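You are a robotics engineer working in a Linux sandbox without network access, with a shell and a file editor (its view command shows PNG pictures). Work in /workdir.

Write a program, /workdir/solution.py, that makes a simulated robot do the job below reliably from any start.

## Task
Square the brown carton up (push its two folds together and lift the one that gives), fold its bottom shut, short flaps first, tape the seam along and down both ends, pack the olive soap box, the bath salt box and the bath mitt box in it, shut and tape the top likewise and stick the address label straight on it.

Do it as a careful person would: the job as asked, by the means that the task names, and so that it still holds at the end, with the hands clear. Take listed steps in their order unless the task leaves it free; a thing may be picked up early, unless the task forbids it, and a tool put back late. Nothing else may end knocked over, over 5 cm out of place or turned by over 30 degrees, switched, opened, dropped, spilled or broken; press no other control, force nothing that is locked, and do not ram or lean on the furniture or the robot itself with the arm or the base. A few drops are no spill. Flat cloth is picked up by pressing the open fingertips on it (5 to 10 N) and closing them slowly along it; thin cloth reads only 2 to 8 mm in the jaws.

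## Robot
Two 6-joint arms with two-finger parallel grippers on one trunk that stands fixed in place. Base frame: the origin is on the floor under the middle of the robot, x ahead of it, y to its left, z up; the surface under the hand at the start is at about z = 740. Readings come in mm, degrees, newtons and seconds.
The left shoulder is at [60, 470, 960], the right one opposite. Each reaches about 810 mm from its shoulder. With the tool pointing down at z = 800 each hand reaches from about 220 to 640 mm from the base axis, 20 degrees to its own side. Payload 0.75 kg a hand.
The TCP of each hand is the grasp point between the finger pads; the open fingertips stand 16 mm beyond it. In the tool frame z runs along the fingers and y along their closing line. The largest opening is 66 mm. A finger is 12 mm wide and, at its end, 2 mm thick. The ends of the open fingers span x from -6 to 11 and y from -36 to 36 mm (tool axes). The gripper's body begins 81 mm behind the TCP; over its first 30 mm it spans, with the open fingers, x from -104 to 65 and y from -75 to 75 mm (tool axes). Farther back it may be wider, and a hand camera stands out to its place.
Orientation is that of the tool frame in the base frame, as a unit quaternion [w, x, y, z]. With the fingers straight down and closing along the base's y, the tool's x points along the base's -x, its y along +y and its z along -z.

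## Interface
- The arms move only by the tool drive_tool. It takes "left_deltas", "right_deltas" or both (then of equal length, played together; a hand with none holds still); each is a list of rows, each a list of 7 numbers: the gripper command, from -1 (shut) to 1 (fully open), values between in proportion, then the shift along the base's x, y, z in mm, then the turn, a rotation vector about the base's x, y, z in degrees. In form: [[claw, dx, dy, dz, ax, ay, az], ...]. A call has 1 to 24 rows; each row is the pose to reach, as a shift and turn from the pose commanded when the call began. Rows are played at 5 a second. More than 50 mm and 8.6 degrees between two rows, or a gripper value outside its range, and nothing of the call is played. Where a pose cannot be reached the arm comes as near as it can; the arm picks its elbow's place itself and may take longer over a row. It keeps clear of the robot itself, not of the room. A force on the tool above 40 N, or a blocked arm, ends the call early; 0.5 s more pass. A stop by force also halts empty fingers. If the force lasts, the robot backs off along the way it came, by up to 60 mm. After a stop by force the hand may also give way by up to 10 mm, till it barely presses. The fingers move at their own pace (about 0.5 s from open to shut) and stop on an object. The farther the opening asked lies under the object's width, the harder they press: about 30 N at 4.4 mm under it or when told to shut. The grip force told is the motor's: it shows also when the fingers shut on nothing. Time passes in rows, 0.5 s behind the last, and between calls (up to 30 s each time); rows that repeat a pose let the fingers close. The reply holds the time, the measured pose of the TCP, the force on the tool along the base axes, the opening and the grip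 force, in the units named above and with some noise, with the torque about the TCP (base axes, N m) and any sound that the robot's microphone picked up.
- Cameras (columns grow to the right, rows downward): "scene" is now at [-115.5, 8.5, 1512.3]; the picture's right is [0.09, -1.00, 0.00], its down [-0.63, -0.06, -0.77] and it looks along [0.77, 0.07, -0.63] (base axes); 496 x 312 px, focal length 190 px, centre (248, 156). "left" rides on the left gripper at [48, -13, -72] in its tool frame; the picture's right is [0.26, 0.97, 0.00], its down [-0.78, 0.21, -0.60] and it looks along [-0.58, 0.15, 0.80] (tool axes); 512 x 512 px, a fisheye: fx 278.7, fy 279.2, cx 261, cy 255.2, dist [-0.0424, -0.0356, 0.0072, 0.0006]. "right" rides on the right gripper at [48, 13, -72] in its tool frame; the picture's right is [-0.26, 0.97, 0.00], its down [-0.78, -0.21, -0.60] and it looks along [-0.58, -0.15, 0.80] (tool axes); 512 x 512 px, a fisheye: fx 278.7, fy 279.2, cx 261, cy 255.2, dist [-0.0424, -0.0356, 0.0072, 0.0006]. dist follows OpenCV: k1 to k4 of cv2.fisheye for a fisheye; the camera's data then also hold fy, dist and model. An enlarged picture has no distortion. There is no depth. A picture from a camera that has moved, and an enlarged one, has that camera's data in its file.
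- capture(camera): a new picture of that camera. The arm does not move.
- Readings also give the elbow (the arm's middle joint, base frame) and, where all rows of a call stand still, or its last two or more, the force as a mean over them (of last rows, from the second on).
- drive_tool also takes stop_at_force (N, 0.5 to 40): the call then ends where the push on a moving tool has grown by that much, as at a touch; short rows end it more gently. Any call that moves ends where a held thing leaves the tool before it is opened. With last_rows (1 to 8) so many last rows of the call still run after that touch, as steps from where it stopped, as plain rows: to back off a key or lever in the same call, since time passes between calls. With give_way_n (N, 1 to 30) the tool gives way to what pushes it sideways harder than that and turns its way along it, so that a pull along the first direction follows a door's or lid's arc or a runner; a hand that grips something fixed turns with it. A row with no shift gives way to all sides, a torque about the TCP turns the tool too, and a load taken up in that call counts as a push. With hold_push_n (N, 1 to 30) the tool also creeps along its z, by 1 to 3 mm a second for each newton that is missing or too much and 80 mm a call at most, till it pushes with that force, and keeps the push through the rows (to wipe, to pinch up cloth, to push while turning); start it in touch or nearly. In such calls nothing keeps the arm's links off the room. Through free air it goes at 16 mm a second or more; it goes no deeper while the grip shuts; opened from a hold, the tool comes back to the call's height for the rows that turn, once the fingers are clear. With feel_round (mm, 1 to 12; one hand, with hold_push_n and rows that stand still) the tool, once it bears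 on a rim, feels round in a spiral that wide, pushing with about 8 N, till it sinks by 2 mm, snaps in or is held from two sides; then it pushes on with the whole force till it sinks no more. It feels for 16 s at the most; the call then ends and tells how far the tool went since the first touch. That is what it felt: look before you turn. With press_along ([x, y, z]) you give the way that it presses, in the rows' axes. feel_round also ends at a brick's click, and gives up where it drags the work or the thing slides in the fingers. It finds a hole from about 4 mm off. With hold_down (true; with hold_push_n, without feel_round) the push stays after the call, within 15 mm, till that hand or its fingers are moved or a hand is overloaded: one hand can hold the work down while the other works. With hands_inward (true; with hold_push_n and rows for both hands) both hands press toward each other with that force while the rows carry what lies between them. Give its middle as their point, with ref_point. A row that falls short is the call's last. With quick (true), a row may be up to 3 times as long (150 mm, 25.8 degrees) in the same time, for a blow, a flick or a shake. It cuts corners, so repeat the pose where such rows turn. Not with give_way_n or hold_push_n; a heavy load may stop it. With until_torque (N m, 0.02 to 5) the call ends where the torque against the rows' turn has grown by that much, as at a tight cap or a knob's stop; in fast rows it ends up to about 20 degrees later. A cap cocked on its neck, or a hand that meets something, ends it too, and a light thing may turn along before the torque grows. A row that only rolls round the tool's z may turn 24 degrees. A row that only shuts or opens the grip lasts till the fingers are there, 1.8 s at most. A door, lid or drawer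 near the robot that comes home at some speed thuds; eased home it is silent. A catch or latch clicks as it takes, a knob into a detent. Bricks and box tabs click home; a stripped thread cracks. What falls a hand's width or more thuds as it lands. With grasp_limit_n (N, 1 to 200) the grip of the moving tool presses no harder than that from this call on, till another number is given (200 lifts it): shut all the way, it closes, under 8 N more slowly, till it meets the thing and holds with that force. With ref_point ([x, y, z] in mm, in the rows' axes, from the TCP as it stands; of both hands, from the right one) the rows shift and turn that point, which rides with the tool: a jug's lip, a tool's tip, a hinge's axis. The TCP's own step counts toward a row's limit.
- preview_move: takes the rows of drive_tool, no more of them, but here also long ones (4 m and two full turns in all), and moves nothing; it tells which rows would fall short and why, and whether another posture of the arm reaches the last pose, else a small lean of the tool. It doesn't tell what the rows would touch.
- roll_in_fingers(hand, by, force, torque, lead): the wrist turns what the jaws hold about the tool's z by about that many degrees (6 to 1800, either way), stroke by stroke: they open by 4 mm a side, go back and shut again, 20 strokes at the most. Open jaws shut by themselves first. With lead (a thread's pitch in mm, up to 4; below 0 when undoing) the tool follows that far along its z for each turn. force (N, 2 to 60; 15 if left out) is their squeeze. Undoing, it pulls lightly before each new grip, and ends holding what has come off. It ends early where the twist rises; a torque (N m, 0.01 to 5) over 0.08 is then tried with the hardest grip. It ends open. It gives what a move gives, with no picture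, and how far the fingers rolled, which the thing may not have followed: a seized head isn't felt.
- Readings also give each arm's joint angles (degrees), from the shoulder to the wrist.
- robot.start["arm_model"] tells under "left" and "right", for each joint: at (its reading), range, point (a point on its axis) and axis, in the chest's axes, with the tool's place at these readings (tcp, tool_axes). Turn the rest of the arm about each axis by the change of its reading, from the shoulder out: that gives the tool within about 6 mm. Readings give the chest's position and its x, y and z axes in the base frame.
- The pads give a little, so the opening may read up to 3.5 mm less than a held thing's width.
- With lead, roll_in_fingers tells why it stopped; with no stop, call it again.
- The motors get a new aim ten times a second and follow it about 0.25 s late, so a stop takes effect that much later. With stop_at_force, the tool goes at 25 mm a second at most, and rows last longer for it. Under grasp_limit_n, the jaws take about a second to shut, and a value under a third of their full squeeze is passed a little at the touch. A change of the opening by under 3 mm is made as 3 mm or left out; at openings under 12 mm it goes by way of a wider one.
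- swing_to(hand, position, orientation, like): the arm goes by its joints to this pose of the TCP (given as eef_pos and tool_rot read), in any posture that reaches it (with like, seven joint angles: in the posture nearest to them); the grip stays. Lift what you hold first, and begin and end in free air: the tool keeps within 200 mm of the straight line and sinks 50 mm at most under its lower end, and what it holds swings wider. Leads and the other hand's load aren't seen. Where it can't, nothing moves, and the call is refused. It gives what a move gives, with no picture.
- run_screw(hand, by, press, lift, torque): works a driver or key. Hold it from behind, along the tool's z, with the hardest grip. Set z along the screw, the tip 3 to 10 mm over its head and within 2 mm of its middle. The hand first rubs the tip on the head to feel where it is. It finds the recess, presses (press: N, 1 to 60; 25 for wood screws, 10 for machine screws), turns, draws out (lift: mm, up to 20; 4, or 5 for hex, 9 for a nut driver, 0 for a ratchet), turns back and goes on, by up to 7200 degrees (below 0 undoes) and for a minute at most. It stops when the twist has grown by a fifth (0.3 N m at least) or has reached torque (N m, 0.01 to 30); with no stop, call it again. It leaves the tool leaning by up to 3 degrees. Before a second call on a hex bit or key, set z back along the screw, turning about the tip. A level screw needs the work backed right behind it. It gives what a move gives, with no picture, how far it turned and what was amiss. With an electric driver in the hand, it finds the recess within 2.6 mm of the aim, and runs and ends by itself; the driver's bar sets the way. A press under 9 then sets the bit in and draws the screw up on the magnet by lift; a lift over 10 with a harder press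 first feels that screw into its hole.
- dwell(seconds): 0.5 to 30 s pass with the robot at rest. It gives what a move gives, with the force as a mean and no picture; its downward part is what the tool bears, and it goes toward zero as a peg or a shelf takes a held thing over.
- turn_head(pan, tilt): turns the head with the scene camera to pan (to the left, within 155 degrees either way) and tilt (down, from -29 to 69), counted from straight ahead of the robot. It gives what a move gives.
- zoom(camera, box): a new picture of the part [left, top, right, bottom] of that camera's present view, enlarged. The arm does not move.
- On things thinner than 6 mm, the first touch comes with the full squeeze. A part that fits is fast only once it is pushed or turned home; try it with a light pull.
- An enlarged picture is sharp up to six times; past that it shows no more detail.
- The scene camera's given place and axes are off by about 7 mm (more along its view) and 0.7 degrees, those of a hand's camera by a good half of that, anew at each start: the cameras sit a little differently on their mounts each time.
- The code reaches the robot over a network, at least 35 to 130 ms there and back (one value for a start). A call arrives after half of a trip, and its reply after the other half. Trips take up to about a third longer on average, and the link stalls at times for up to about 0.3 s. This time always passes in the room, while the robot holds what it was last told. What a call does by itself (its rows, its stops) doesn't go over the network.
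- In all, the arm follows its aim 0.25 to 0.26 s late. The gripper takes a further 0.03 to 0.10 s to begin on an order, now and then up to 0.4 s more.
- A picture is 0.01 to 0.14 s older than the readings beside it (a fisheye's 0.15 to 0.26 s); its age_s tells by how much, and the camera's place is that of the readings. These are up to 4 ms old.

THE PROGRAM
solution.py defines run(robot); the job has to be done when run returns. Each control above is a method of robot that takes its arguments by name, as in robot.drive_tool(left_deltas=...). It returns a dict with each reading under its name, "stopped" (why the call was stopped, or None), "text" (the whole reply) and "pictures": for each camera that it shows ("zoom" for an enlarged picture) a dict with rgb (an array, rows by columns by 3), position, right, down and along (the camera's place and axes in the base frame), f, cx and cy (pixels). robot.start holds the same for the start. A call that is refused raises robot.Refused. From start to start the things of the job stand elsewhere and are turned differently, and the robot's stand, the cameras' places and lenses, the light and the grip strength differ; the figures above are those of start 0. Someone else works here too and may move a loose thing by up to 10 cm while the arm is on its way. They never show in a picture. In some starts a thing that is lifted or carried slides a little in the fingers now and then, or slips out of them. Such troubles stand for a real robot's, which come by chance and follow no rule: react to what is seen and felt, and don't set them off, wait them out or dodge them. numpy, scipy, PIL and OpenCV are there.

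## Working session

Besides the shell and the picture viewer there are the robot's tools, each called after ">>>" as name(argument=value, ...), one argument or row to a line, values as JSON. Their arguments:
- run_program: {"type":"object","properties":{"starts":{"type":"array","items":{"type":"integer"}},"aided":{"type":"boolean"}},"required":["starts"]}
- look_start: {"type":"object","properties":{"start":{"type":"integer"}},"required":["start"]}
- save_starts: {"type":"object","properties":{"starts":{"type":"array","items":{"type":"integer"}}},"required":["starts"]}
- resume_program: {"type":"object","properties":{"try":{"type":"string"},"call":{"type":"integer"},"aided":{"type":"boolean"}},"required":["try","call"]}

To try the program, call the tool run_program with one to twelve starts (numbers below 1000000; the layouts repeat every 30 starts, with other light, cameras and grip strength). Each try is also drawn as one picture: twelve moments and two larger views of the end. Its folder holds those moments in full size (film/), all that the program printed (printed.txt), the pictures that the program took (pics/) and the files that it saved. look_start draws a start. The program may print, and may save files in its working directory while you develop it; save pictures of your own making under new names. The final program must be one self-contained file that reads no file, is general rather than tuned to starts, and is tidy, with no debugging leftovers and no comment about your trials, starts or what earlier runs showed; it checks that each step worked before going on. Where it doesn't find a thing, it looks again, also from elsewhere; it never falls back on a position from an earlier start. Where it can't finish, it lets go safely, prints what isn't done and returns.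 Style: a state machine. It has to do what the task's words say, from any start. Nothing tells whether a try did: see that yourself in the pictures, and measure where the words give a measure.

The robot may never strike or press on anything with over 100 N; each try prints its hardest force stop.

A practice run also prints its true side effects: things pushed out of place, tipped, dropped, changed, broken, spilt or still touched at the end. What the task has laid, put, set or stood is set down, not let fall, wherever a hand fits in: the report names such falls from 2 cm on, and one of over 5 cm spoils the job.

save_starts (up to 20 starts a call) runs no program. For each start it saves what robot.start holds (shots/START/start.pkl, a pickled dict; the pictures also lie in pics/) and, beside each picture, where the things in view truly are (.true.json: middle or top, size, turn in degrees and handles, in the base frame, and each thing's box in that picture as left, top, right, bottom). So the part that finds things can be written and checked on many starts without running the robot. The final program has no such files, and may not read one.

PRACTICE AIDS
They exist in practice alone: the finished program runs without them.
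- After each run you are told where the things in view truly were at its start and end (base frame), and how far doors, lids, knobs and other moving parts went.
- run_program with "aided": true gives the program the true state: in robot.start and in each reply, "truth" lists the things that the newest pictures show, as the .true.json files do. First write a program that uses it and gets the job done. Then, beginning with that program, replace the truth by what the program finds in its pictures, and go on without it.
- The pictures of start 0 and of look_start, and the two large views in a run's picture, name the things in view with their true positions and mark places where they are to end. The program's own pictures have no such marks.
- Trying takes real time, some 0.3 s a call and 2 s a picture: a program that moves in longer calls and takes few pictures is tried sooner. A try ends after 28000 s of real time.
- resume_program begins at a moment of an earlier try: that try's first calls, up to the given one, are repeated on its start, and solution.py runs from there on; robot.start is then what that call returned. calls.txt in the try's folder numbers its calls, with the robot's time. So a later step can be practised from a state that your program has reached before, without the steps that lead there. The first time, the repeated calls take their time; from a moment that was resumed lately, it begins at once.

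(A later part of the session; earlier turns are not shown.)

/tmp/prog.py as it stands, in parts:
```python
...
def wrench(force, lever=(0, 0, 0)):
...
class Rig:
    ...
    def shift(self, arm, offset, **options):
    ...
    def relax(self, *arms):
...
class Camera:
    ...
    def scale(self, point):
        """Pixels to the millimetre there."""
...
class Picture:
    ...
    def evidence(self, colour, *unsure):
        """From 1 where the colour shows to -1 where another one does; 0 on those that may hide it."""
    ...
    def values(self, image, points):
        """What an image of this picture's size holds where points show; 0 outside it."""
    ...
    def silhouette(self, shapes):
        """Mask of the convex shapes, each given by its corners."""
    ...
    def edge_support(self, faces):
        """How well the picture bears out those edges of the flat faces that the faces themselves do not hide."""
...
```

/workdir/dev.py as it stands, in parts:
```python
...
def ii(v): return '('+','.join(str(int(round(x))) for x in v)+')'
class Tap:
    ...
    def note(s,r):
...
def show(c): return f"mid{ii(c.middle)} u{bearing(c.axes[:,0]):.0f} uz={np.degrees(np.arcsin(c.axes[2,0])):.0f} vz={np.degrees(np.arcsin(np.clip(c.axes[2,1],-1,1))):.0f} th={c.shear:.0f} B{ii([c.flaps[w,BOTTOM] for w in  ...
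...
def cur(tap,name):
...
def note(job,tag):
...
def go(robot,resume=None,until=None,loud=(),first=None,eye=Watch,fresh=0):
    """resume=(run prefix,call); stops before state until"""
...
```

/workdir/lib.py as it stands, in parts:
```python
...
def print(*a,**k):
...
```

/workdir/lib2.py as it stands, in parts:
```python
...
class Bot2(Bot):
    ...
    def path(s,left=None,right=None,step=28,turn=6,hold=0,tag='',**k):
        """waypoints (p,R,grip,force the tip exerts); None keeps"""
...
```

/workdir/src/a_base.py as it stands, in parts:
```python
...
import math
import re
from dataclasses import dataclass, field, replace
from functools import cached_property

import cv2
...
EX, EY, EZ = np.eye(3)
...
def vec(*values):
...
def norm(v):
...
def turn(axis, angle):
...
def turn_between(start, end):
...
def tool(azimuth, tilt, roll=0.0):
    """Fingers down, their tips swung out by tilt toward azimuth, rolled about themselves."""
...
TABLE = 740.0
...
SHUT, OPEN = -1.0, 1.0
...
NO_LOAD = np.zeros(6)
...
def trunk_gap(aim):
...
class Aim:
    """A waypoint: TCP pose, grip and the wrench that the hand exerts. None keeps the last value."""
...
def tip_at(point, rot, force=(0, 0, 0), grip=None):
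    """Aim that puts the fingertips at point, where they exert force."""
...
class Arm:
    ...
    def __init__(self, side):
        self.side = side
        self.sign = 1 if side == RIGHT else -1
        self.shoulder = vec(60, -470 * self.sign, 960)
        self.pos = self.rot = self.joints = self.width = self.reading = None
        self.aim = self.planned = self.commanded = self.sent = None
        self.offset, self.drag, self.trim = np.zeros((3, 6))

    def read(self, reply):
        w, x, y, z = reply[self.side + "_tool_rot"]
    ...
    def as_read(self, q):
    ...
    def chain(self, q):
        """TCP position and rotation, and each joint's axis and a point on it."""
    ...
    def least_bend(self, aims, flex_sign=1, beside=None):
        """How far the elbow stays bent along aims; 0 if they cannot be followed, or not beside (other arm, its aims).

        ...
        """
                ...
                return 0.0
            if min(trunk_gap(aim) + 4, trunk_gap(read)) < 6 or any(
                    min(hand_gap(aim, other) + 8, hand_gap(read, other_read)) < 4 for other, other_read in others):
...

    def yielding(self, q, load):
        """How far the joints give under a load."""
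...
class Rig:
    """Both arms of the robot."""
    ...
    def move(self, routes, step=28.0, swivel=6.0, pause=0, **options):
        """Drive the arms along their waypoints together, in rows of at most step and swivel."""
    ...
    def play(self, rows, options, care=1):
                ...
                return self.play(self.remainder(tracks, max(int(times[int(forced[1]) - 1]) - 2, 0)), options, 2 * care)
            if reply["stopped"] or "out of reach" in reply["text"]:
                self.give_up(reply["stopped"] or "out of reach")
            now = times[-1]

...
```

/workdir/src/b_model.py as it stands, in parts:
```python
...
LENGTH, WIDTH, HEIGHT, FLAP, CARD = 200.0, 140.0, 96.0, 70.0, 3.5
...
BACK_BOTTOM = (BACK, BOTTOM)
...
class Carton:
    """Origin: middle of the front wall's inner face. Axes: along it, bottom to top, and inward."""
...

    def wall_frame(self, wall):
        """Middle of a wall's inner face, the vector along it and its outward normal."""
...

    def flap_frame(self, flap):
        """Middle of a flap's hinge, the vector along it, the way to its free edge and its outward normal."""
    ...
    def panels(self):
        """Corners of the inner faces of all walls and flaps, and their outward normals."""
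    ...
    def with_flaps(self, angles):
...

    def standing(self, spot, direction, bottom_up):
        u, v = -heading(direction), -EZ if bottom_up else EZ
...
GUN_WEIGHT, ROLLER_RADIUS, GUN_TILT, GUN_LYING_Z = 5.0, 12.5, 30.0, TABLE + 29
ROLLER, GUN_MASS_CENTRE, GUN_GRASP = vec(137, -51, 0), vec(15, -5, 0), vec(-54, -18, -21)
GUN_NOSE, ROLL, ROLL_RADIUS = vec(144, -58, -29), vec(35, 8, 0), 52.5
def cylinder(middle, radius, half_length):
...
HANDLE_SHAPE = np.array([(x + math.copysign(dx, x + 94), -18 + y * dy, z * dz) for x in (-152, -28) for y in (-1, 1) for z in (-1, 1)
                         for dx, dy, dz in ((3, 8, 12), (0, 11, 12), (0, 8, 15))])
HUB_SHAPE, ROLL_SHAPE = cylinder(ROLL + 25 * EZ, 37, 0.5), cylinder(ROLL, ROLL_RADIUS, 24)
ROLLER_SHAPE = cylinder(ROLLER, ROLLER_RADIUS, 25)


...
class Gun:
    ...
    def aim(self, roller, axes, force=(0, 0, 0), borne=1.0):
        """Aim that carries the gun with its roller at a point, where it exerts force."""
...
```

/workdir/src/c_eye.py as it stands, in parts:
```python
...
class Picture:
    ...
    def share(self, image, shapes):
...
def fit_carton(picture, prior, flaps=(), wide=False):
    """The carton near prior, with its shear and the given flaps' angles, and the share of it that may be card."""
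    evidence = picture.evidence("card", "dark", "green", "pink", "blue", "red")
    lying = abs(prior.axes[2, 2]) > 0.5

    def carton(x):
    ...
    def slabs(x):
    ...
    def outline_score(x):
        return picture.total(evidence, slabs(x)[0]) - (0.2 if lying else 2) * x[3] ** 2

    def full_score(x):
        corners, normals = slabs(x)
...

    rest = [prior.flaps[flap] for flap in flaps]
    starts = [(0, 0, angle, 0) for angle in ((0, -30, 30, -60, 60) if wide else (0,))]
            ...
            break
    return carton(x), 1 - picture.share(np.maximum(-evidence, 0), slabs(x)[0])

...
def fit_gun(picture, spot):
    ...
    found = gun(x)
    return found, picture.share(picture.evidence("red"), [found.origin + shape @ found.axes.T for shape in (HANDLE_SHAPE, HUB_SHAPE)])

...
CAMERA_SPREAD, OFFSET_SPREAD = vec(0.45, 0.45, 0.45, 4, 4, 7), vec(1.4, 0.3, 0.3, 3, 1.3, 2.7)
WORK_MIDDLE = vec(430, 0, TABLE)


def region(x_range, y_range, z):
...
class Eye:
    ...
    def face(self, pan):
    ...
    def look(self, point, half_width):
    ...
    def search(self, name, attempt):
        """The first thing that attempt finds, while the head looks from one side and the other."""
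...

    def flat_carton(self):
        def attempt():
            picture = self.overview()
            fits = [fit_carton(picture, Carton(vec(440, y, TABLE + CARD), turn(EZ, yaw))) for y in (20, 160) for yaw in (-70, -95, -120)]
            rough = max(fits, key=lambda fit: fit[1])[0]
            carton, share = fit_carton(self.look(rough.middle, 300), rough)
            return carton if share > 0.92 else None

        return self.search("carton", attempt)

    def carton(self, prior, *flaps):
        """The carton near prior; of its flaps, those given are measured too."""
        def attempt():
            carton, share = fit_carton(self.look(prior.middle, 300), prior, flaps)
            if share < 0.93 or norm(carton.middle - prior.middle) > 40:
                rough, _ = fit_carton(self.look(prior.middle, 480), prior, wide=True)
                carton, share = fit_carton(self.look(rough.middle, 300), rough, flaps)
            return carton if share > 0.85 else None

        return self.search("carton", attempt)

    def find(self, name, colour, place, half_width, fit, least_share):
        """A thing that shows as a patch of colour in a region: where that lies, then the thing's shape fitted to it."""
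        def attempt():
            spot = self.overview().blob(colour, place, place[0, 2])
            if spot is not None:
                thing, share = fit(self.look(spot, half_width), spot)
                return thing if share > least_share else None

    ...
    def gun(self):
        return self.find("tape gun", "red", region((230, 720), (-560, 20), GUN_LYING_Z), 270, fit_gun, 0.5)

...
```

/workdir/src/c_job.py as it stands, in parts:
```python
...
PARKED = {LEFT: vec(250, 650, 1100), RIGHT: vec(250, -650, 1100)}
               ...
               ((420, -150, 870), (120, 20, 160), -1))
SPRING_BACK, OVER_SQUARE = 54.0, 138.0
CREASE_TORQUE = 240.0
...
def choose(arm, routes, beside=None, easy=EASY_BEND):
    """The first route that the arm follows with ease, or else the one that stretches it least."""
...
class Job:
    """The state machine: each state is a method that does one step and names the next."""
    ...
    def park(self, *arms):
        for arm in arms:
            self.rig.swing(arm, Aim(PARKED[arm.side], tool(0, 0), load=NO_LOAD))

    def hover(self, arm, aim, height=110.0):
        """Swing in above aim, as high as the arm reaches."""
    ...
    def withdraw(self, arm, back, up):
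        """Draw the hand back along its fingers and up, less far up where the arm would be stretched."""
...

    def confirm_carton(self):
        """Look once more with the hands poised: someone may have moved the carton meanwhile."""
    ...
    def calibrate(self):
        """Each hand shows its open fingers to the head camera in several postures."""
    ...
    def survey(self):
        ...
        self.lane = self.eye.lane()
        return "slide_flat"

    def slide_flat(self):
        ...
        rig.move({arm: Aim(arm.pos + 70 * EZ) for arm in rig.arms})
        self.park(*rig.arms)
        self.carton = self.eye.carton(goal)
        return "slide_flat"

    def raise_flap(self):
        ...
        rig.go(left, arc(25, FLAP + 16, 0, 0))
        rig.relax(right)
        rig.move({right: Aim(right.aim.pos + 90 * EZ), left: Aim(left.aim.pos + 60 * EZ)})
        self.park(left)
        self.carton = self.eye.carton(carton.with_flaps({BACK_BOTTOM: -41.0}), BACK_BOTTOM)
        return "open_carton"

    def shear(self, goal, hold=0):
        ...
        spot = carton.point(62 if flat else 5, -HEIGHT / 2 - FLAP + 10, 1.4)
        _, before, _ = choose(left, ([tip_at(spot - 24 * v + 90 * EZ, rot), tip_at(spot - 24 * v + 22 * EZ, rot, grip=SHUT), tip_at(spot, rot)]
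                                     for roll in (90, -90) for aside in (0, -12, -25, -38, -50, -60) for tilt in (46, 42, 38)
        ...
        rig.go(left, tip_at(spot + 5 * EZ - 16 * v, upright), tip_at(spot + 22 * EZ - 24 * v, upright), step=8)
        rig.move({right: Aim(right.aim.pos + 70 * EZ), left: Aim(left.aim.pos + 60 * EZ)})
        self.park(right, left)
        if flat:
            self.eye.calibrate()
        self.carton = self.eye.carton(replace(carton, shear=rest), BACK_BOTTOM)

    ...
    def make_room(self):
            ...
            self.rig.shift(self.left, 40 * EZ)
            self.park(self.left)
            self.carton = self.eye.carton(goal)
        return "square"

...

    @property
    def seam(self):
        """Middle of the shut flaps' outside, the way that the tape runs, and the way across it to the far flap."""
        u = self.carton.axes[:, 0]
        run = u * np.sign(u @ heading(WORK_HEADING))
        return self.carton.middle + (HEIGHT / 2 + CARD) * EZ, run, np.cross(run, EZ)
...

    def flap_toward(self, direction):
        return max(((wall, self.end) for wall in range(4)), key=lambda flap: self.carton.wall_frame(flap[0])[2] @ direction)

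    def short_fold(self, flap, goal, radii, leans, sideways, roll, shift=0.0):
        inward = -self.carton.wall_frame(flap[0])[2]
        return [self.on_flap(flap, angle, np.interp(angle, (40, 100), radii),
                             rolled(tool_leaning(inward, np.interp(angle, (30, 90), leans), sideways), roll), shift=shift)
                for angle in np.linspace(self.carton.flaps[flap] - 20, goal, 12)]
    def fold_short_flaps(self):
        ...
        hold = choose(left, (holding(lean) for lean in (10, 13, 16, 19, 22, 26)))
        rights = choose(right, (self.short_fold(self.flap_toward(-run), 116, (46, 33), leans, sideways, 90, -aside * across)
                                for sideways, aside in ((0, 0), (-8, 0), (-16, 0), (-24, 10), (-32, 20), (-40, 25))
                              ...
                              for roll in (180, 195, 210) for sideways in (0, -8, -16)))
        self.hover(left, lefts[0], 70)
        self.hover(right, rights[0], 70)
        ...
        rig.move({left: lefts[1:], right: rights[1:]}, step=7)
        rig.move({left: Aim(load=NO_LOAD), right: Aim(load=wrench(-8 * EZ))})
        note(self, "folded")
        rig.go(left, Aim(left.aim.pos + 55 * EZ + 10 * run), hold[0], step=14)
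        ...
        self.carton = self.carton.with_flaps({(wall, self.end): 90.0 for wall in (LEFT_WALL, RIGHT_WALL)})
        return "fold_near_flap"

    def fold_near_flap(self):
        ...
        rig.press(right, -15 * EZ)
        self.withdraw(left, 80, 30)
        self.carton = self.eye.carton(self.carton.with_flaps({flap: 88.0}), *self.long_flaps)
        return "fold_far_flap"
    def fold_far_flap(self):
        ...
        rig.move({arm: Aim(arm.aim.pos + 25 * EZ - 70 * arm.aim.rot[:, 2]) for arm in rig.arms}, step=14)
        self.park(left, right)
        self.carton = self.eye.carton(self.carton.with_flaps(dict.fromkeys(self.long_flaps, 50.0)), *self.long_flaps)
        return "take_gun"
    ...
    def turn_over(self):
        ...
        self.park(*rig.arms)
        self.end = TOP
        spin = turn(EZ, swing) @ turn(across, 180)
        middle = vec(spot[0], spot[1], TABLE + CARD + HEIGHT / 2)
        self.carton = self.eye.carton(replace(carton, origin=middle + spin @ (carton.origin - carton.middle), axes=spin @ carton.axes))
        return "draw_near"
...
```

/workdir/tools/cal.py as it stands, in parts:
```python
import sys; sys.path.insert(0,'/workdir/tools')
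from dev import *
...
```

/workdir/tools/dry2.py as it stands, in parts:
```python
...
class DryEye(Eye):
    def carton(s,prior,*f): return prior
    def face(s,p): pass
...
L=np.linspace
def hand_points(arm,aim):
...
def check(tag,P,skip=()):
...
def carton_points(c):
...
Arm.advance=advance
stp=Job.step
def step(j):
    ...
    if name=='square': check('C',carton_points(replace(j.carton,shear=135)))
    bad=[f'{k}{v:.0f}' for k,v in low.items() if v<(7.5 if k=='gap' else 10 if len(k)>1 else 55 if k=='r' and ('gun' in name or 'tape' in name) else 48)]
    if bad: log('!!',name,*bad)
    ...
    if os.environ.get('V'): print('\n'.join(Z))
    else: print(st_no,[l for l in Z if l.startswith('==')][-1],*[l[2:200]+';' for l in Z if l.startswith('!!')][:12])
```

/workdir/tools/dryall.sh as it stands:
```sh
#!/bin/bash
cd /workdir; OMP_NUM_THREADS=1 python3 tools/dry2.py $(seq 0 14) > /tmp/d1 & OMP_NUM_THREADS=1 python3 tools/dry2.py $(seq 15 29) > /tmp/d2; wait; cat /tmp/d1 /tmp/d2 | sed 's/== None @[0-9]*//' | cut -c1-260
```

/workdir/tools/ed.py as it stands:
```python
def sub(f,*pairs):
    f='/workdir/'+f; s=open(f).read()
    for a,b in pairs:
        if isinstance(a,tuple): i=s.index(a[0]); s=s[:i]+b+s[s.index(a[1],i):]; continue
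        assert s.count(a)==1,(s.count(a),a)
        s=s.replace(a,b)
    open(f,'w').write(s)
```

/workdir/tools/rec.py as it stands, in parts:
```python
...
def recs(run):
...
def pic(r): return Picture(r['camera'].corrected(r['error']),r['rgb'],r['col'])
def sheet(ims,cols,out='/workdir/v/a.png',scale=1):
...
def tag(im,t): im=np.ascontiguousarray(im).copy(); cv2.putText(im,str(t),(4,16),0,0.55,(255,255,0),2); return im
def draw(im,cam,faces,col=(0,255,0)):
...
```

```bash
cd /workdir
cat > /tmp/e.py <<'E'
import sys; sys.path.insert(0,'/workdir/tools')
from ed import sub
sub('src/a_base.py',
("""            if min(trunk_gap(aim) + 4, trunk_gap(read)) < 6 or any(""",
"""            if min(trunk_gap(aim) + 4, trunk_gap(self.as_read(q + self.yielding(q, aim.load)))) < 6 or any("""))
sub('src/c_job.py',
("""    def confirm_carton(self):""","""    def stand_back(self, expected, *flaps):
        \"\"\"Take the hands out of the view, and see how the carton has come to stand.\"\"\"
        self.carton = expected
        self.park(*self.rig.arms)
        self.carton = self.eye.carton(expected, *flaps)

    def confirm_carton(self):"""),
("""        for arm in arms:
            self.rig.swing(arm, Aim(PARKED[arm.side], tool(0, 0), load=NO_LOAD))""",
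"""        for arm in arms:
            if norm(arm.aim.pos - PARKED[arm.side]) > 30:
                self.rig.swing(arm, Aim(PARKED[arm.side], tool(0, 0), load=NO_LOAD))"""),
("""        self.park(*rig.arms)
        self.carton = self.eye.carton(goal)
        return "slide_flat\"""","""        self.stand_back(goal)
        return "slide_flat\""""),
("""        self.park(left)
        self.carton = self.eye.carton(carton.with_flaps({BACK_BOTTOM: -41.0}), BACK_BOTTOM)""",
"""        self.stand_back(carton.with_flaps({BACK_BOTTOM: -41.0}), BACK_BOTTOM)"""),
("tip_at(spot - 24 * v + 22 * EZ, rot, grip=SHUT), tip_at(spot, rot)]","tip_at(spot - 24 * v + 22 * EZ, rot, grip=SHUT), tip_at(spot, rot, -18 * EZ)]"),
("""        rig.move({right: Aim(right.aim.pos + 70 * EZ), left: Aim(left.aim.pos + 60 * EZ)})
        self.park(right, left)
        if flat:
            self.eye.calibrate()
        self.carton = self.eye.carton(replace(carton, shear=rest), BACK_BOTTOM)""",
"""        rig.move({right: Aim(right.aim.pos + 70 * EZ), left: Aim(left.aim.pos + 210 * EZ - 10 * v)})
        if flat:
            self.eye.calibrate()
        self.stand_back(replace(carton, shear=rest), BACK_BOTTOM)"""),
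("""            self.park(self.left)
            self.carton = self.eye.carton(goal)
        return "square\"""","""            self.stand_back(goal)
        return "square\""""),
("""        self.park(self.left)
        self.carton = self.eye.carton(goal, BACK_BOTTOM)""","""        self.stand_back(goal, BACK_BOTTOM)"""),
("""        self.park(left, right)
        self.carton = self.eye.carton(self.carton.with_flaps(dict.fromkeys(self.long_flaps, 50.0)), *self.long_flaps)""",
"""        self.stand_back(self.carton.with_flaps(dict.fromkeys(self.long_flaps, 50.0)), *self.long_flaps)"""),
("""        self.park(left, right)
        self.carton = self.eye.carton(self.carton, *self.long_flaps)""","""        self.stand_back(self.carton, *self.long_flaps)"""),
("""        self.park(*rig.arms)
        self.end = TOP""","""        self.end = TOP"""),
("self.carton = self.eye.carton(replace(carton, origin=middle + spin @ (carton.origin - carton.middle), axes=spin @ carton.axes))",
"self.stand_back(replace(carton, origin=middle + spin @ (carton.origin - carton.middle), axes=spin @ carton.axes))"),
("""            self.park(self.left)
            self.carton = self.eye.carton(goal)
        return "pack\"""","""            self.stand_back(goal)
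        return "pack\""""),
("""        self.park(left)
        self.carton = self.eye.carton(self.carton)
        return "pack" if""","""        self.stand_back(self.carton)
        return "pack" if"""),
("def short_fold(self, flap, goal, radii, leans, sideways, roll, shift=0.0):","def short_fold(self, flap, goal, radii, leans, sideways, roll):"),
("np.interp(angle, (30, 90), leans), sideways), roll), shift=shift)","np.interp(angle, (-10, 35, 90), leans), sideways), roll))"),
(("        rights = choose(right","        self.hover(left, lefts[0]"),"""        rights = choose(right, (self.short_fold(self.flap_toward(-run), 116, (48, 33), leans, sideways, 90)
                                for sideways in (0, -8, -16, -24, -32)
                                for leans in ((42, 42, 45), (30, 42, 45), (22, 34, 45), (20, 26, 45))), beside=(left, hold), easy=48)
        lefts = choose(left, (self.short_fold(self.flap_toward(run), 116, (48, 46), (32, 32, 22), sideways, roll)
                              for roll in (180, 195, 210) for sideways in (0, -8, -16)))
        print("  short", [round(90 - math.degrees(math.acos(rights[i].rot[:, 2] @ run))) for i in (0, 4)], round(90 - math.degrees(math.acos(rights[0].rot[:, 2] @ across))), round(right.least_bend(rights)))
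"""))
sub('tools/dry2.py',
("stp=Job.step","""swg=Rig.swing
def swing(rig,arm,aim,flex_sign=1):
    q0=arm.planned; swg(rig,arm,aim,flex_sign); q1=arm.planned; j=cur[0]
    if j.carton is None: return
    C=carton_points(j.carton); ds=[]
    for t in L(0,1,25):
        p,r,ax,pts=arm.chain(q0+t*(q1-q0)); P=hand_points(arm,Aim(p,r,arm.aim.grip))
        F=np.array([pts[2]+k*(pts[3]-pts[2]) for k in L(0,1,10)])
        ds.append(min(np.linalg.norm(P[:,None]-C,axis=2).min(),np.linalg.norm(F[:,None]-C,axis=2).min()-40))
        if 0<t<1: check('S'+arm.side[0],P)
    k='S'+arm.side[0]+('p' if norm(arm.aim.pos-PARKED[arm.side])<30 else 'h')+'>C'
    if min(ds)<min(30,ds[0]-2,ds[-1]-2): low[k+f'({min(ds):.0f}@{np.argmin(ds)})']=0
Rig.swing=swing
stp=Job.step"""),
("l.startswith('!!')][:12]","l.startswith(('!!',os.environ.get('P','!!')))][:12]"))
E
python3 /tmp/e.py; sed -i 's/cut -c1-260/cut -c1-400/' tools/dryall.sh; sed -i "s/7.5 if k=='gap'/3 if k=='gap'/; s/else 10 if len(k)>1/else 7 if len(k)>1/" tools/dry2.py; P="  short" OFF=1 tools/dryall.sh
```

```text
0   raise_flap r>table6; short [34, 34] 28 52;  fold_near_flap Srh>C(24@5)0;  fold_far_flap Slh>C(4@16)0; short [23, 32] 22 52;  fold_far_flap Slh>C(11@5)0;
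1 == fold_short_flaps @272 short [31, 31] 36 64;  fold_far_flap Slh>C(4@16)0;  Trouble("the work is out of the right arm's reach") ['step:1179', 'fold_short_flaps:1457', 'choose:118', 'choose:1151'];
2 == fold_short_flaps @107  Trouble("the work is out of the right arm's reach") ['step:1179', 'fold_short_flaps:1457', 'choose:118', 'choose:1151'];
3 == fold_short_flaps @107  Trouble("the work is out of the right arm's reach") ['step:1179', 'fold_short_flaps:1457', 'choose:118', 'choose:1151'];
4 == fold_short_flaps @107  Trouble("the work is out of the right arm's reach") ['step:1179', 'fold_short_flaps:1457', 'choose:118', 'choose:1151'];
5 == raise_flap @35  slide_flat C>leaf-4;  slide_flat C>leaf-4;  Trouble("the work is out of the left arm's reach") ['step:1179', 'raise_flap:1288', 'choose:118', 'choose:1151'];
6  short [38, 38] 20 50;  fold_short_flaps r48;  fold_far_flap Slh>C(4@15)0;  take_gun gap1;  return_gun gap1; short [30, 39] 21 48;  fold_short_flaps r47;  fold_far_flap Slh>C(11@5)0;  take_gun gap1;  return_gun gap1;
7  short [34, 34] 28 56;  fold_near_flap Srh>C(26@4)0;  fold_far_flap Slh>C(4@16)0; short [30, 39] 21 48;  fold_short_flaps r47;  fold_far_flap Slh>C(11@5)0;
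8  short [19, 29] 18 52;  fold_far_flap Slh>C(3@11)0;  take_gun G>feed4;  return_gun G>feed4; short [28, 37] 29 53;  fold_far_flap Slh>C(11@6)0;  take_gun G>feed4;  return_gun G>feed4;
9   square l42; short [38, 38] 20 61;  fold_far_flap Slh>C(5@16)0; short [38, 38] 28 58;  fold_far_flap Slh>C(11@5)0;
10   raise_flap r>table6; short [34, 34] 28 53;  fold_near_flap Srh>C(24@5)0;  fold_far_flap Slh>C(4@16)0; short [23, 32] 22 53;  fold_far_flap Slh>C(11@5)0;  smooth_label Srh>C(30@18)0;
11  short [38, 38] 20 55;  fold_far_flap Slh>C(5@16)0; short [30, 39] 21 48;  fold_short_flaps r47;  fold_far_flap Slh>C(11@5)0;
12 == fold_short_flaps @107  Trouble("the work is out of the right arm's reach") ['step:1179', 'fold_short_flaps:1457', 'choose:118', 'choose:1151'];
13  short [38, 38] 20 50;  fold_short_flaps r48;  fold_far_flap Slh>C(4@15)0; short [30, 39] 21 48;  fold_short_flaps r47;  fold_far_flap Slh>C(11@5)0;
14  short [38, 38] 20 50;  fold_short_flaps r48;  fold_far_flap Slh>C(4@15)0; short [30, 39] 21 48;  fold_short_flaps r47;  fold_far_flap Slh>C(11@5)0;
15 == fold_short_flaps @108  Trouble("the work is out of the right arm's reach") ['step:1179', 'fold_short_flaps:1457', 'choose:118', 'choose:1151'];
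16  short [34, 34] 28 64;  fold_near_flap Srh>C(27@4)0;  fold_far_flap Slh>C(4@15)0; short [38, 38] 28 55;  fold_far_flap Slh>C(11@5)0;
17 == fold_short_flaps @107  Trouble("the work is out of the right arm's reach") ['step:1179', 'fold_short_flaps:1457', 'choose:118', 'choose:1151'];
18 == fold_short_flaps @107  Trouble("the work is out of the right arm's reach") ['step:1179', 'fold_short_flaps:1457', 'choose:118', 'choose:1151'];
19  short [38, 38] 20 50;  fold_short_flaps r48;  fold_far_flap Slh>C(4@15)0; short [30, 39] 21 48;  fold_short_flaps r47;  fold_far_flap Slh>C(11@5)0;
20 == fold_short_flaps @107  Trouble("the work is out of the right arm's reach") ['step:1179', 'fold_short_flaps:1457', 'choose:118', 'choose:1151'];
21 == fold_short_flaps @272 short [31, 31] 36 62;  fold_near_flap Srh>C(13@2)0;  fold_far_flap Slh>C(4@16)0;  tape_last_end r53;  Trouble("the work is out of the right arm's reach") ['step:1179', 'fold_short_flaps:1457', 'choose:118', 'choose:1151'];
22  short [27, 36] 19 51;  fold_far_flap Slh>C(4@15)0; short [30, 39] 21 48;  fold_short_flaps r47;  fold_far_flap Slh>C(11@5)0;
23  short [38, 38] 20 50;  fold_short_flaps r48;  fold_far_flap Slh>C(4@15)0; short [30, 39] 21 48;  fold_short_flaps r47;  fold_far_flap Slh>C(11@5)0;
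24  short [31, 31] 36 51;  fold_near_flap Srh>C(6@10)0;  fold_far_flap Slh>C(4@15)0;  take_gun r54;  tape_last_end r53;  cut_tape r54; short [20, 25] 30 48;  fold_short_flaps r47;  fold_near_flap Srh>C(14@3)0;  fold_far_flap Slh>C(11@5)0;  smooth_label r48 Srh>C(20@19)0;
25  short [27, 36] 19 51;  fold_far_flap Slh>C(3@11)0; short [23, 32] 22 54;  fold_far_flap Slh>C(11@5)0;
26 == fold_short_flaps @107  Trouble("the work is out of the right arm's reach") ['step:1179', 'fold_short_flaps:1457', 'choose:118', 'choose:1151'];
27 == fold_short_flaps @263 short [31, 31] 36 50;  fold_near_flap Srh>C(6@10)0;  fold_far_flap Slh>C(4@15)0;  take_gun r53;  tape_last_end r53;  cut_tape r53;  Trouble("the work is out of the right arm's reach") ['step:1179', 'fold_short_flaps:1457', 'choose:118', 'choose:1151'];
28  short [38, 38] 20 50;  fold_short_flaps r48;  fold_far_flap Slh>C(4@15)0; short [30, 39] 21 48;  fold_short_flaps r47;  fold_far_flap Slh>C(11@5)0;
29   open_carton r>gun6; short [38, 38] 20 50;  fold_short_flaps r48;  fold_far_flap Slh>C(4@15)0; short [30, 39] 21 48;  fold_short_flaps r47;  fold_far_flap Slh>C(11@5)0;
```

```bash
cd /workdir; cat > /tmp/e.py <<'E'
import sys; sys.path.insert(0,'/workdir/tools')
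from ed import sub
sub('src/c_job.py',
(("        rights = choose(right","        lefts = choose"),"""        rights = choose(right, (self.short_fold(self.flap_toward(-run), 116, (48, 33), leans, sideways, 90)
                                for sideways in (0, -8, -16, -24, -32) for leans in ((42, 42, 42), (30, 40, 42), (22, 32, 42))), easy=50)
        aside, = choose(right, (self.short_fold(self.flap_toward(-run), 116, (48, 33), (lean,) * 3, sideways, 90)[-1:]
                                for sideways in (-16, -24, -32, -40, -46) for lean in (45, 51)), beside=(left, hold))
"""),
("round(right.least_bend(rights)))","round(right.least_bend(rights)), round(90 - math.degrees(math.acos(aside.rot[:, 2] @ across))))"),
("""        rig.move({left: Aim(load=NO_LOAD), right: Aim(load=wrench(-8 * EZ))})
""","""        rig.go(right, replace(aside, load=wrench(-8 * EZ)), swivel=4)
        rig.relax(left)
"""),
("""        rig.relax(right)
        rig.shift(right, 20 * EZ - 70 * right.aim.rot[:, 2], step=14)
        note(self, "held")
        self.carton = self.carton.with_flaps({(wall, self.end): 90.0 for wall in (LEFT_WALL, RIGHT_WALL)})
        return "fold_near_flap\"""","""        rig.relax(right)
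        self.withdraw(right, 70, 70)
        note(self, "held")
        self.carton = self.eye.carton(self.carton.with_flaps({(wall, self.end): 100.0 for wall in (LEFT_WALL, RIGHT_WALL)}))
        return "fold_near_flap\""""),
("""        self.withdraw(left, 80, 30)
        self.carton = self.eye.carton(self.carton.with_flaps({flap: 88.0}), *self.long_flaps)""",
"""        self.withdraw(left, 80, 50)
        self.carton = self.carton.with_flaps({flap: 88.0, **dict.fromkeys(self.short_flaps, 90.0)})
        self.park(left)
        self.carton = self.eye.carton(self.carton, self.flap_toward(across))"""),
("""    def flap_toward(""","""    @property
    def short_flaps(self):
        return (LEFT_WALL, self.end), (RIGHT_WALL, self.end)

    def flap_toward("""),
("{(wall, self.end): 100.0 for wall in (LEFT_WALL, RIGHT_WALL)}","dict.fromkeys(self.short_flaps, 100.0)"),
("SPRING_BACK, OVER_SQUARE = 54.0, 138.0","SPRING_BACK, OVER_SQUARE = 54.0, 138.0"))
sub('tools/dry2.py',("    def carton(s,prior,*f): return prior","    def carton(s,prior,*f): return replace(prior,shear=90) if prior.shear>80 else prior"))
E
python3 /tmp/e.py;  P="  short" OFF=1 tools/dryall.sh | sed 's/take_gun G>feed4;//g; s/return_gun G>feed4;//g'
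```

```text
0   raise_flap r>table6; short [20, 28] 24 50 24; short [27, 35] 24 54 24;
1  short [20, 28] 24 51 24; short [20, 28] 24 51 32;
2  short [38, 38] 24 56 16; short [38, 38] 24 50 24;
3  short [38, 38] 24 56 24; short [38, 38] 24 50 24;
4  short [27, 35] 24 52 24; short [38, 38] 24 50 24;  fold_short_flaps r>gun1;
5 == raise_flap @35  slide_flat C>leaf-4;  slide_flat C>leaf-4;  Trouble("the work is out of the left arm's reach") ['step:1179', 'raise_flap:1288', 'choose:118', 'choose:1151'];
6  short [38, 38] 24 56 16;  take_gun gap1;  return_gun gap1; short [38, 38] 24 50 24;  take_gun gap1;  return_gun gap1;
7  short [27, 35] 24 51 24;  return_gun r>carton6; short [38, 38] 24 50 24;
8  short [27, 35] 24 54 24;     short [20, 28] 24 52 24;    
9   square l42; short [40, 40] 16 52 16; short [38, 38] 24 53 24;
10   raise_flap r>table6; short [20, 28] 24 51 24; short [27, 35] 24 55 24;
11  short [29, 37] 16 51 16; short [38, 38] 24 50 24;
12  short [38, 38] 24 56 16;  turn_over l>mitt4; short [38, 38] 24 50 24;
13  short [38, 38] 24 56 16; short [38, 38] 24 50 24;
14  short [38, 38] 24 56 16; short [38, 38] 24 50 24;
15  short [38, 38] 24 56 16; short [38, 38] 24 50 24;
16  short [38, 38] 24 56 16; short [38, 38] 24 50 24;
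17  short [27, 35] 24 55 24; short [27, 35] 24 52 24;
18  short [38, 38] 24 56 16; short [38, 38] 24 50 24;
19  short [38, 38] 24 56 16; short [38, 38] 24 50 24;
20  short [38, 38] 24 56 16; short [38, 38] 24 50 24;
21  short [35, 35] 32 52 24;  tape_last_end r53; short [20, 28] 24 54 24;
22  short [38, 38] 24 54 16; short [38, 38] 24 50 24;
23  short [38, 38] 24 56 16; short [38, 38] 24 50 24;
24  short [19, 26] 32 50 32;  fold_short_flaps r48;  fold_near_flap Srh>C(22@17)0;  take_gun r54;  tape_last_end r53;  cut_tape r54; short [19, 26] 32 55 32;  smooth_label r48 Srh>C(21@21)0;
25  short [38, 38] 24 52 16; short [27, 35] 24 56 24;
26  short [27, 35] 24 50 24;  fold_short_flaps r48; short [20, 28] 24 54 24;  smooth_label Srh>C(29@18)0;
27  short [19, 26] 32 49 32;  fold_short_flaps r47;  fold_near_flap Srh>C(22@17)0;  take_gun r53;  tape_last_end r53;  cut_tape r53; short [19, 26] 32 55 32;  smooth_label r48 Srh>C(23@21)0;
28  short [38, 38] 24 56 16; short [38, 38] 24 50 24;
29   open_carton r>gun6; short [38, 38] 24 56 16; short [38, 38] 24 50 24;
```

```bash
cd /workdir; cat > /tmp/s.py <<E
import sys; sys.path.insert(0,'/workdir/tools')
from rec import *
ims=[]
for run,calls in (('075_start1',(103,)),('075_start9',(106,)),('075_start54',(102,223)),('075_start38',(211,224)),('075_start12',(98,221)),('075_start59',(200,))):
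    for r in recs(run):
        if r['call'] in calls and r['kind']=='carton':
            p=pic(r); im=r['rgb'].copy()
            if r['call']>110: draw(im,p.camera,r['found'].panels()[0])
            ims.append(tag(im,f"{run[9:]}@{r['call']} {ii(r['found'].flaps.values())}"))
sheet(ims,3,scale=0.9)
E
python3 /tmp/s.py
```

```text
(no output)
```

View /workdir/v/a.png

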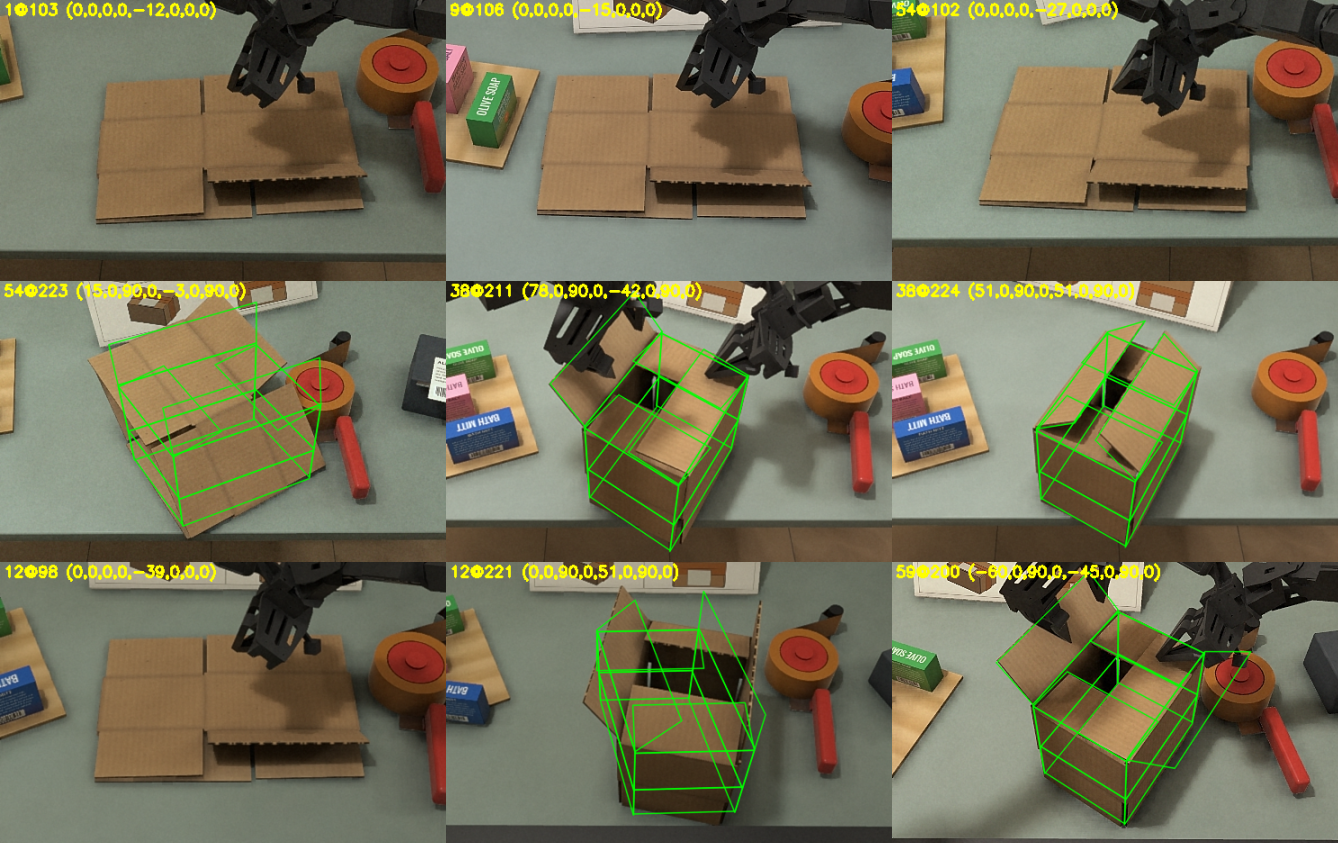

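```bash
cd /workdir; cat > /tmp/s.py <<E
import sys; sys.path.insert(0,'/workdir/tools')
from rec import *
import os
for run in ['072_start3']+['075_start%d'%n for n in (1,9,12,38,54,59)]:
    o=[]
    for r in recs(run):
        if r['kind'] in('carton','flat') and r['found'] is not None:
            p=pic(r); c=r['found']; f,n=c.panels(); sl=np.hstack([f,f+CARD*n[:,None]]); m=p.silhouette(sl)
            ev=p.evidence("card", "dark", "green", "pink", "blue", "red")
            k=int(8*p.camera.scale(c.middle))|1; big=cv2.dilate(m,np.ones((2*k+1,2*k+1))); ring=big-cv2.dilate(m,np.ones((3,3)))
            rim=m-cv2.erode(m,np.ones((2*k+1,2*k+1)))
            card=p.colours['card']*(1-p.colours['amber'])
            o.append(f"{r['call']}:{100*cv2.mean(np.maximum(-ev,0),m)[0]:.0f}/{100*cv2.mean(np.maximum(-ev,0),rim)[0]:.0f}/{100*cv2.mean(card,ring)[0]:.0f}")
    print(run,*o)
E
python3 /tmp/s.py
```

```text
072_start3 48:1/9/3 74:1/9/4 94:2/9/1 121:1/7/5 133:2/11/2 156:1/7/5 168:2/7/7 190:1/5/8 203:1/4/4 217:7/7/5 255:1/4/5 272:3/14/1 283:2/5/6 311:3/7/5 338:3/7/7 364:4/9/7 387:1/4/8 400:1/4/6 418:2/4/8 457:1/3/7
075_start1 48:1/9/2 60:1/7/3 68:1/6/2 78:1/10/2 81:2/11/2 103:1/9/3 106:2/9/2 135:1/6/0 138:1/4/2 148:1/6/3 151:1/6/3 174:1/5/7
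075_start9 48:2/14/2 60:2/9/1 69:2/5/4 80:3/19/1 83:3/18/2 106:3/17/1 109:3/16/1 139:2/9/18 142:2/8/10 152:2/12/1 155:2/11/2
075_start12 48:1/9/4 60:1/6/4 67:1/4/4 76:1/9/4 79:1/9/3 98:1/9/2 101:1/9/5 131:1/5/10 134:1/4/9 144:1/7/3 147:1/7/4 170:1/4/13 173:1/3/8 183:2/8/7 186:3/8/6 206:1/6/7 221:6/24/23
075_start38 48:1/7/1 60:1/5/2 67:1/3/2 77:1/10/4 80:1/10/3 102:1/9/4 105:1/8/3 135:2/9/6 138:2/7/5 148:2/12/4 151:2/12/4 174:1/4/5 177:1/5/6 187:2/7/14 190:7/12/14 211:2/8/16 224:1/4/15
075_start54 48:1/3/12 60:1/3/13 68:1/2/13 78:1/7/2 81:1/6/4 102:1/4/6 105:1/7/6 135:1/5/4 138:1/5/4 148:1/4/2 151:1/5/1 173:1/4/15 176:1/3/8 186:2/6/17 189:2/7/17 210:1/6/27 223:3/12/36
075_start59 48:1/7/3 60:1/7/5 67:1/6/4 77:1/6/3 80:1/7/3 100:1/8/3 103:1/6/3 128:1/5/11 131:1/4/6 141:1/8/2 144:2/7/2 166:2/5/11 169:1/3/12 179:2/6/8 182:3/7/8 200:2/5/15 213:1/4/2
```

```bash
cd /workdir; cat > /tmp/s.py <<E
import sys; sys.path.insert(0,'/workdir/tools')
from rec import *
import os
for run in ['072_start3']+['075_start%d'%n for n in (1,9,12,38,54,59)]:
    o=[]
    for r in recs(run):
        if r['kind'] in('carton','flat') and r['found'] is not None:
            p=pic(r); c=r['found']; f,n=c.panels(); sl=np.hstack([f,f+CARD*n[:,None]])
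            outside=np.sum(n*(p.camera.position-sl[:,0]),axis=1)>0
            e=p.edge_support(np.where(outside[:,None,None],sl[:,4:],sl[:,:4]))/p.camera.scale(c.middle)
            o.append(f"{r['call']}:{e:.0f}")
    print(run,*o)
E
python3 /tmp/s.py
```

```text
072_start3 48:799 74:855 94:583 121:857 133:733 156:823 168:808 190:975 203:917 217:650 255:958 272:1098 283:843 311:813 338:815 364:794 387:700 400:795 418:610 457:763
075_start1 48:848 60:681 68:649 78:853 81:847 103:831 106:768 135:826 138:564 148:769 151:764 174:744
075_start9 48:851 60:544 69:540 80:870 83:762 106:812 109:777 139:849 142:602 152:826 155:756
075_start12 48:818 60:682 67:670 76:786 79:809 98:738 101:708 131:841 134:700 144:817 147:790 170:894 173:776 183:930 186:666 206:565 221:96
075_start38 48:691 60:592 67:540 77:754 80:845 102:732 105:677 135:911 138:595 148:906 151:860 174:622 177:657 187:912 190:610 211:737 224:844
075_start54 48:576 60:545 68:506 78:778 81:834 102:731 105:806 135:884 138:704 148:770 151:702 173:887 176:731 186:922 189:718 210:21 223:-166
075_start59 48:628 60:496 67:425 77:632 80:608 100:693 103:617 128:621 131:526 141:659 144:708 166:651 169:574 179:771 182:599 200:738 213:834
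```

```bash
cd /workdir; cat > /tmp/e.py <<'E'
import sys; sys.path.insert(0,'/workdir/tools')
from ed import sub
sub('src/a_base.py',("import re\n","import re\nfrom collections import Counter\nfrom contextlib import suppress\n"),
("        self.offset, self.drag, self.trim = np.zeros((3, 6))\n","        self.offset, self.drag, self.trim = np.zeros((3, 6))\n        self.trunk_due = 6.0\n"),
("self.yielding(q, aim.load)))) < 6 or any(","self.yielding(q, aim.load)))) < self.trunk_due or any("),
("""            if reply["stopped"] or "out of reach" in reply["text"]:
""","""            for arm in tracks:
                arm.trunk_due += 3 * bool(re.search(arm.side + " hand out of reach.*body", reply["text"]))
            if reply["stopped"] or "out of reach" in reply["text"]:
"""))
sub('src/b_model.py',("ROLLER_SHAPE = cylinder(ROLLER, ROLLER_RADIUS, 25)\n",""),
("""    def wall_frame(self, wall):""","""    @property
    def lying(self):
        return abs(self.axes[2, 2]) > 0.5

    def wall_frame(self, wall):"""),
("""    def standing(self""","""    def is_near(self, other, distance, angle):
        return norm(self.middle - other.middle) < distance and norm(turn_between(self.axes, other.axes)) < angle

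    def standing(self"""))
sub('src/c_eye.py',
('''and the share of it that may be card."""''','''and the length of its edges that show."""'''),
("    lying = abs(prior.axes[2, 2]) > 0.5\n",""),
("(0.2 if lying else 2)","(0.2 if prior.lying else 2)"),
(("    def full_score(x):","    rest = [prior"),"""    def edge_score(x):
        corners, normals = slabs(x)
        outside = np.sum(normals * (picture.camera.position - corners[:, 0]), axis=1) > 0
        return picture.edge_support(np.where(outside[:, None, None], corners[:, 4:], corners[:, :4]))

    def full_score(x):
        return outline_score(x) + 4 * edge_score(x)

"""),
("    return carton(x), 1 - picture.share(np.maximum(-evidence, 0), slabs(x)[0])",
"""    not_card = picture.share(np.maximum(-evidence, 0), slabs(x)[0])
    return carton(x), edge_score(x) / picture.camera.scale(prior.middle) - 3000 * max(not_card - 0.07, 0)"""),
("""    return found, picture.share(picture.evidence("red"), [found.origin + shape @ found.axes.T for shape in (HANDLE_SHAPE, HUB_SHAPE)])""",
"""    handle, hub = (found.origin + shape @ found.axes.T for shape in (HANDLE_SHAPE, HUB_SHAPE))
    return found, min(picture.share(picture.colours["red"], [hub]), 1 + picture.share(np.minimum(picture.evidence("red", "dark"), 0), [handle]))"""),
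("WORK_MIDDLE = vec(430, 0, TABLE)\n","WORK_MIDDLE = vec(430, 0, TABLE)\nPLAIN_EDGES, LEAST_EDGES = 480.0, 300.0\n"),
(("    def flat_carton(self):","    def find(self"),'''    def flat_carton(self):
        return self.likeliest([Carton(vec(440, y, TABLE + CARD), turn(EZ, -95)) for y in (20, 160)])

    def likeliest(self, guesses, *flaps):
        """The carton, from the rough guess that fits it best; of its flaps, those given are measured too."""
        def attempt():
            picture = self.look(guesses[0].middle, 520)
            rough, _ = max((fit_carton(picture, guess, wide=True) for guess in guesses), key=lambda fit: fit[1])
            carton, edges = fit_carton(self.look(rough.middle, 300), rough, flaps)
            return carton if edges > LEAST_EDGES else None

        return self.search("carton", attempt)

    def carton(self, prior, *flaps):
        self.face(0)
        carton, edges = fit_carton(self.look(prior.middle, 300), prior, flaps)
        return carton if edges > PLAIN_EDGES and norm(carton.middle - prior.middle) < 40 else self.likeliest([prior], *flaps)

    def is_raised(self, carton, flap):
        """Whether a flap of the flat carton casts a shadow on the one below it."""
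        picture = self.look(carton.middle, 300)
        hinge, along, out, _ = carton.with_flaps({flap: 0.0}).flap_frame(flap)
        points = hinge + np.linspace(-0.35, 0.35, 15)[:, None] * along + np.arange(-60, 58, 3)[:, None, None] * out
        light = picture.values(picture.light, points).mean(axis=1)
        print("  shadow", round(float(np.median(light) - light.min()), 2))
        return np.median(light) - light.min() > 0.5

'''),
("region((230, 720), (-560, 20), GUN_LYING_Z), 270, fit_gun, 0.5)","region((230, 720), (-560, 20), GUN_LYING_Z), 270, fit_gun, 0.55)"))
E
python3 /tmp/e.py; cat > /tmp/s.py <<'E'
import sys; sys.path.insert(0,'/workdir/tools')
from rec import *
import time
for run in ['072_start3']+['075_start%d'%n for n in (1,9,12,38,54,59)]:
    o=[]
    for r in recs(run):
        if r['kind']=='carton' and r['found'] is not None and r['found'].shear<10:
            p=pic(r); c=r['found']
            hinge, along, out, _ = c.with_flaps({BACK_BOTTOM: 0.0}).flap_frame(BACK_BOTTOM)
            points = hinge + np.linspace(-0.35, 0.35, 15)[:, None] * along + np.arange(-60, 58, 3)[:, None, None] * out
            light = p.values(p.light, points).mean(axis=1); o.append(f"{r['call']}:{c.flaps[BACK_BOTTOM]:.0f}:{np.median(light)-light.min():.2f}")
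        if 'gun' in r['kind'] and r['kind']!='held gun':
            p=pic(r); g,s=fit_gun(p,r['found'].origin+r['found'].axes@ROLL); o.append(f'gun{s:.2f}')
    print(run,*o)
E
python3 /tmp/s.py; ls runs/071_start3 shots/3 shots/3/pics; ls /tmp/*.py
```

```text
072_start3 gun0.91 74:0:0.10 94:9:0.74 gun0.91 gun0.91
075_start1 gun0.89 60:0:0.14 68:0:0.09 78:0:0.10 81:0:0.65 103:-12:1.43 106:-12:1.49
075_start9 gun0.87 60:0:0.08 69:0:0.14 80:0:0.09 83:0:0.70 106:-15:1.62 109:-15:1.50
075_start12 gun0.89 60:0:0.09 67:0:0.15 76:0:0.08 79:0:0.73 98:-39:1.50 101:-39:1.37 gun0.89
075_start38 gun0.88 60:0:0.08 67:0:0.12 77:0:0.08 80:0:0.65 102:-39:1.41 105:-39:1.29 gun0.88
075_start54 gun0.90 60:0:0.10 68:0:0.58 78:0:0.09 81:0:0.98 102:-27:1.49 105:-27:1.98 gun0.90
075_start59 gun0.95 60:0:0.12 67:0:0.12 77:0:0.08 80:0:0.62 100:-39:1.53 103:-39:1.91 gun0.94
runs/071_start3:
calls.txt
data.pkl
film
film.png
pics
printed.txt
solution.py

shots/3:
all.json
pics
start.pkl

shots/3/pics:
000_left.json
000_left.png
000_left.true.json
000_right.json
000_right.png
000_right.true.json
000_scene.json
000_scene.png
000_scene.true.json
/tmp/cal.py
/tmp/cal2.py
/tmp/col.py
/tmp/dbg.py
/tmp/design.py
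/tmp/dry2b.py
/tmp/e.py
/tmp/fitb.py
/tmp/hull.py
/tmp/k.py
/tmp/lab.py
/tmp/leaf.py
/tmp/pl.py
/tmp/prog.py
/tmp/reach.py
/tmp/s.py
/tmp/t.py
/tmp/t1.py
/tmp/t10.py
/tmp/t11.py
/tmp/t2.py
/tmp/t20.py
/tmp/t3.py
/tmp/t4.py
/tmp/t5.py
/tmp/t6.py
/tmp/t7.py
/tmp/t8.py
/tmp/t9.py
/tmp/tips.py
```

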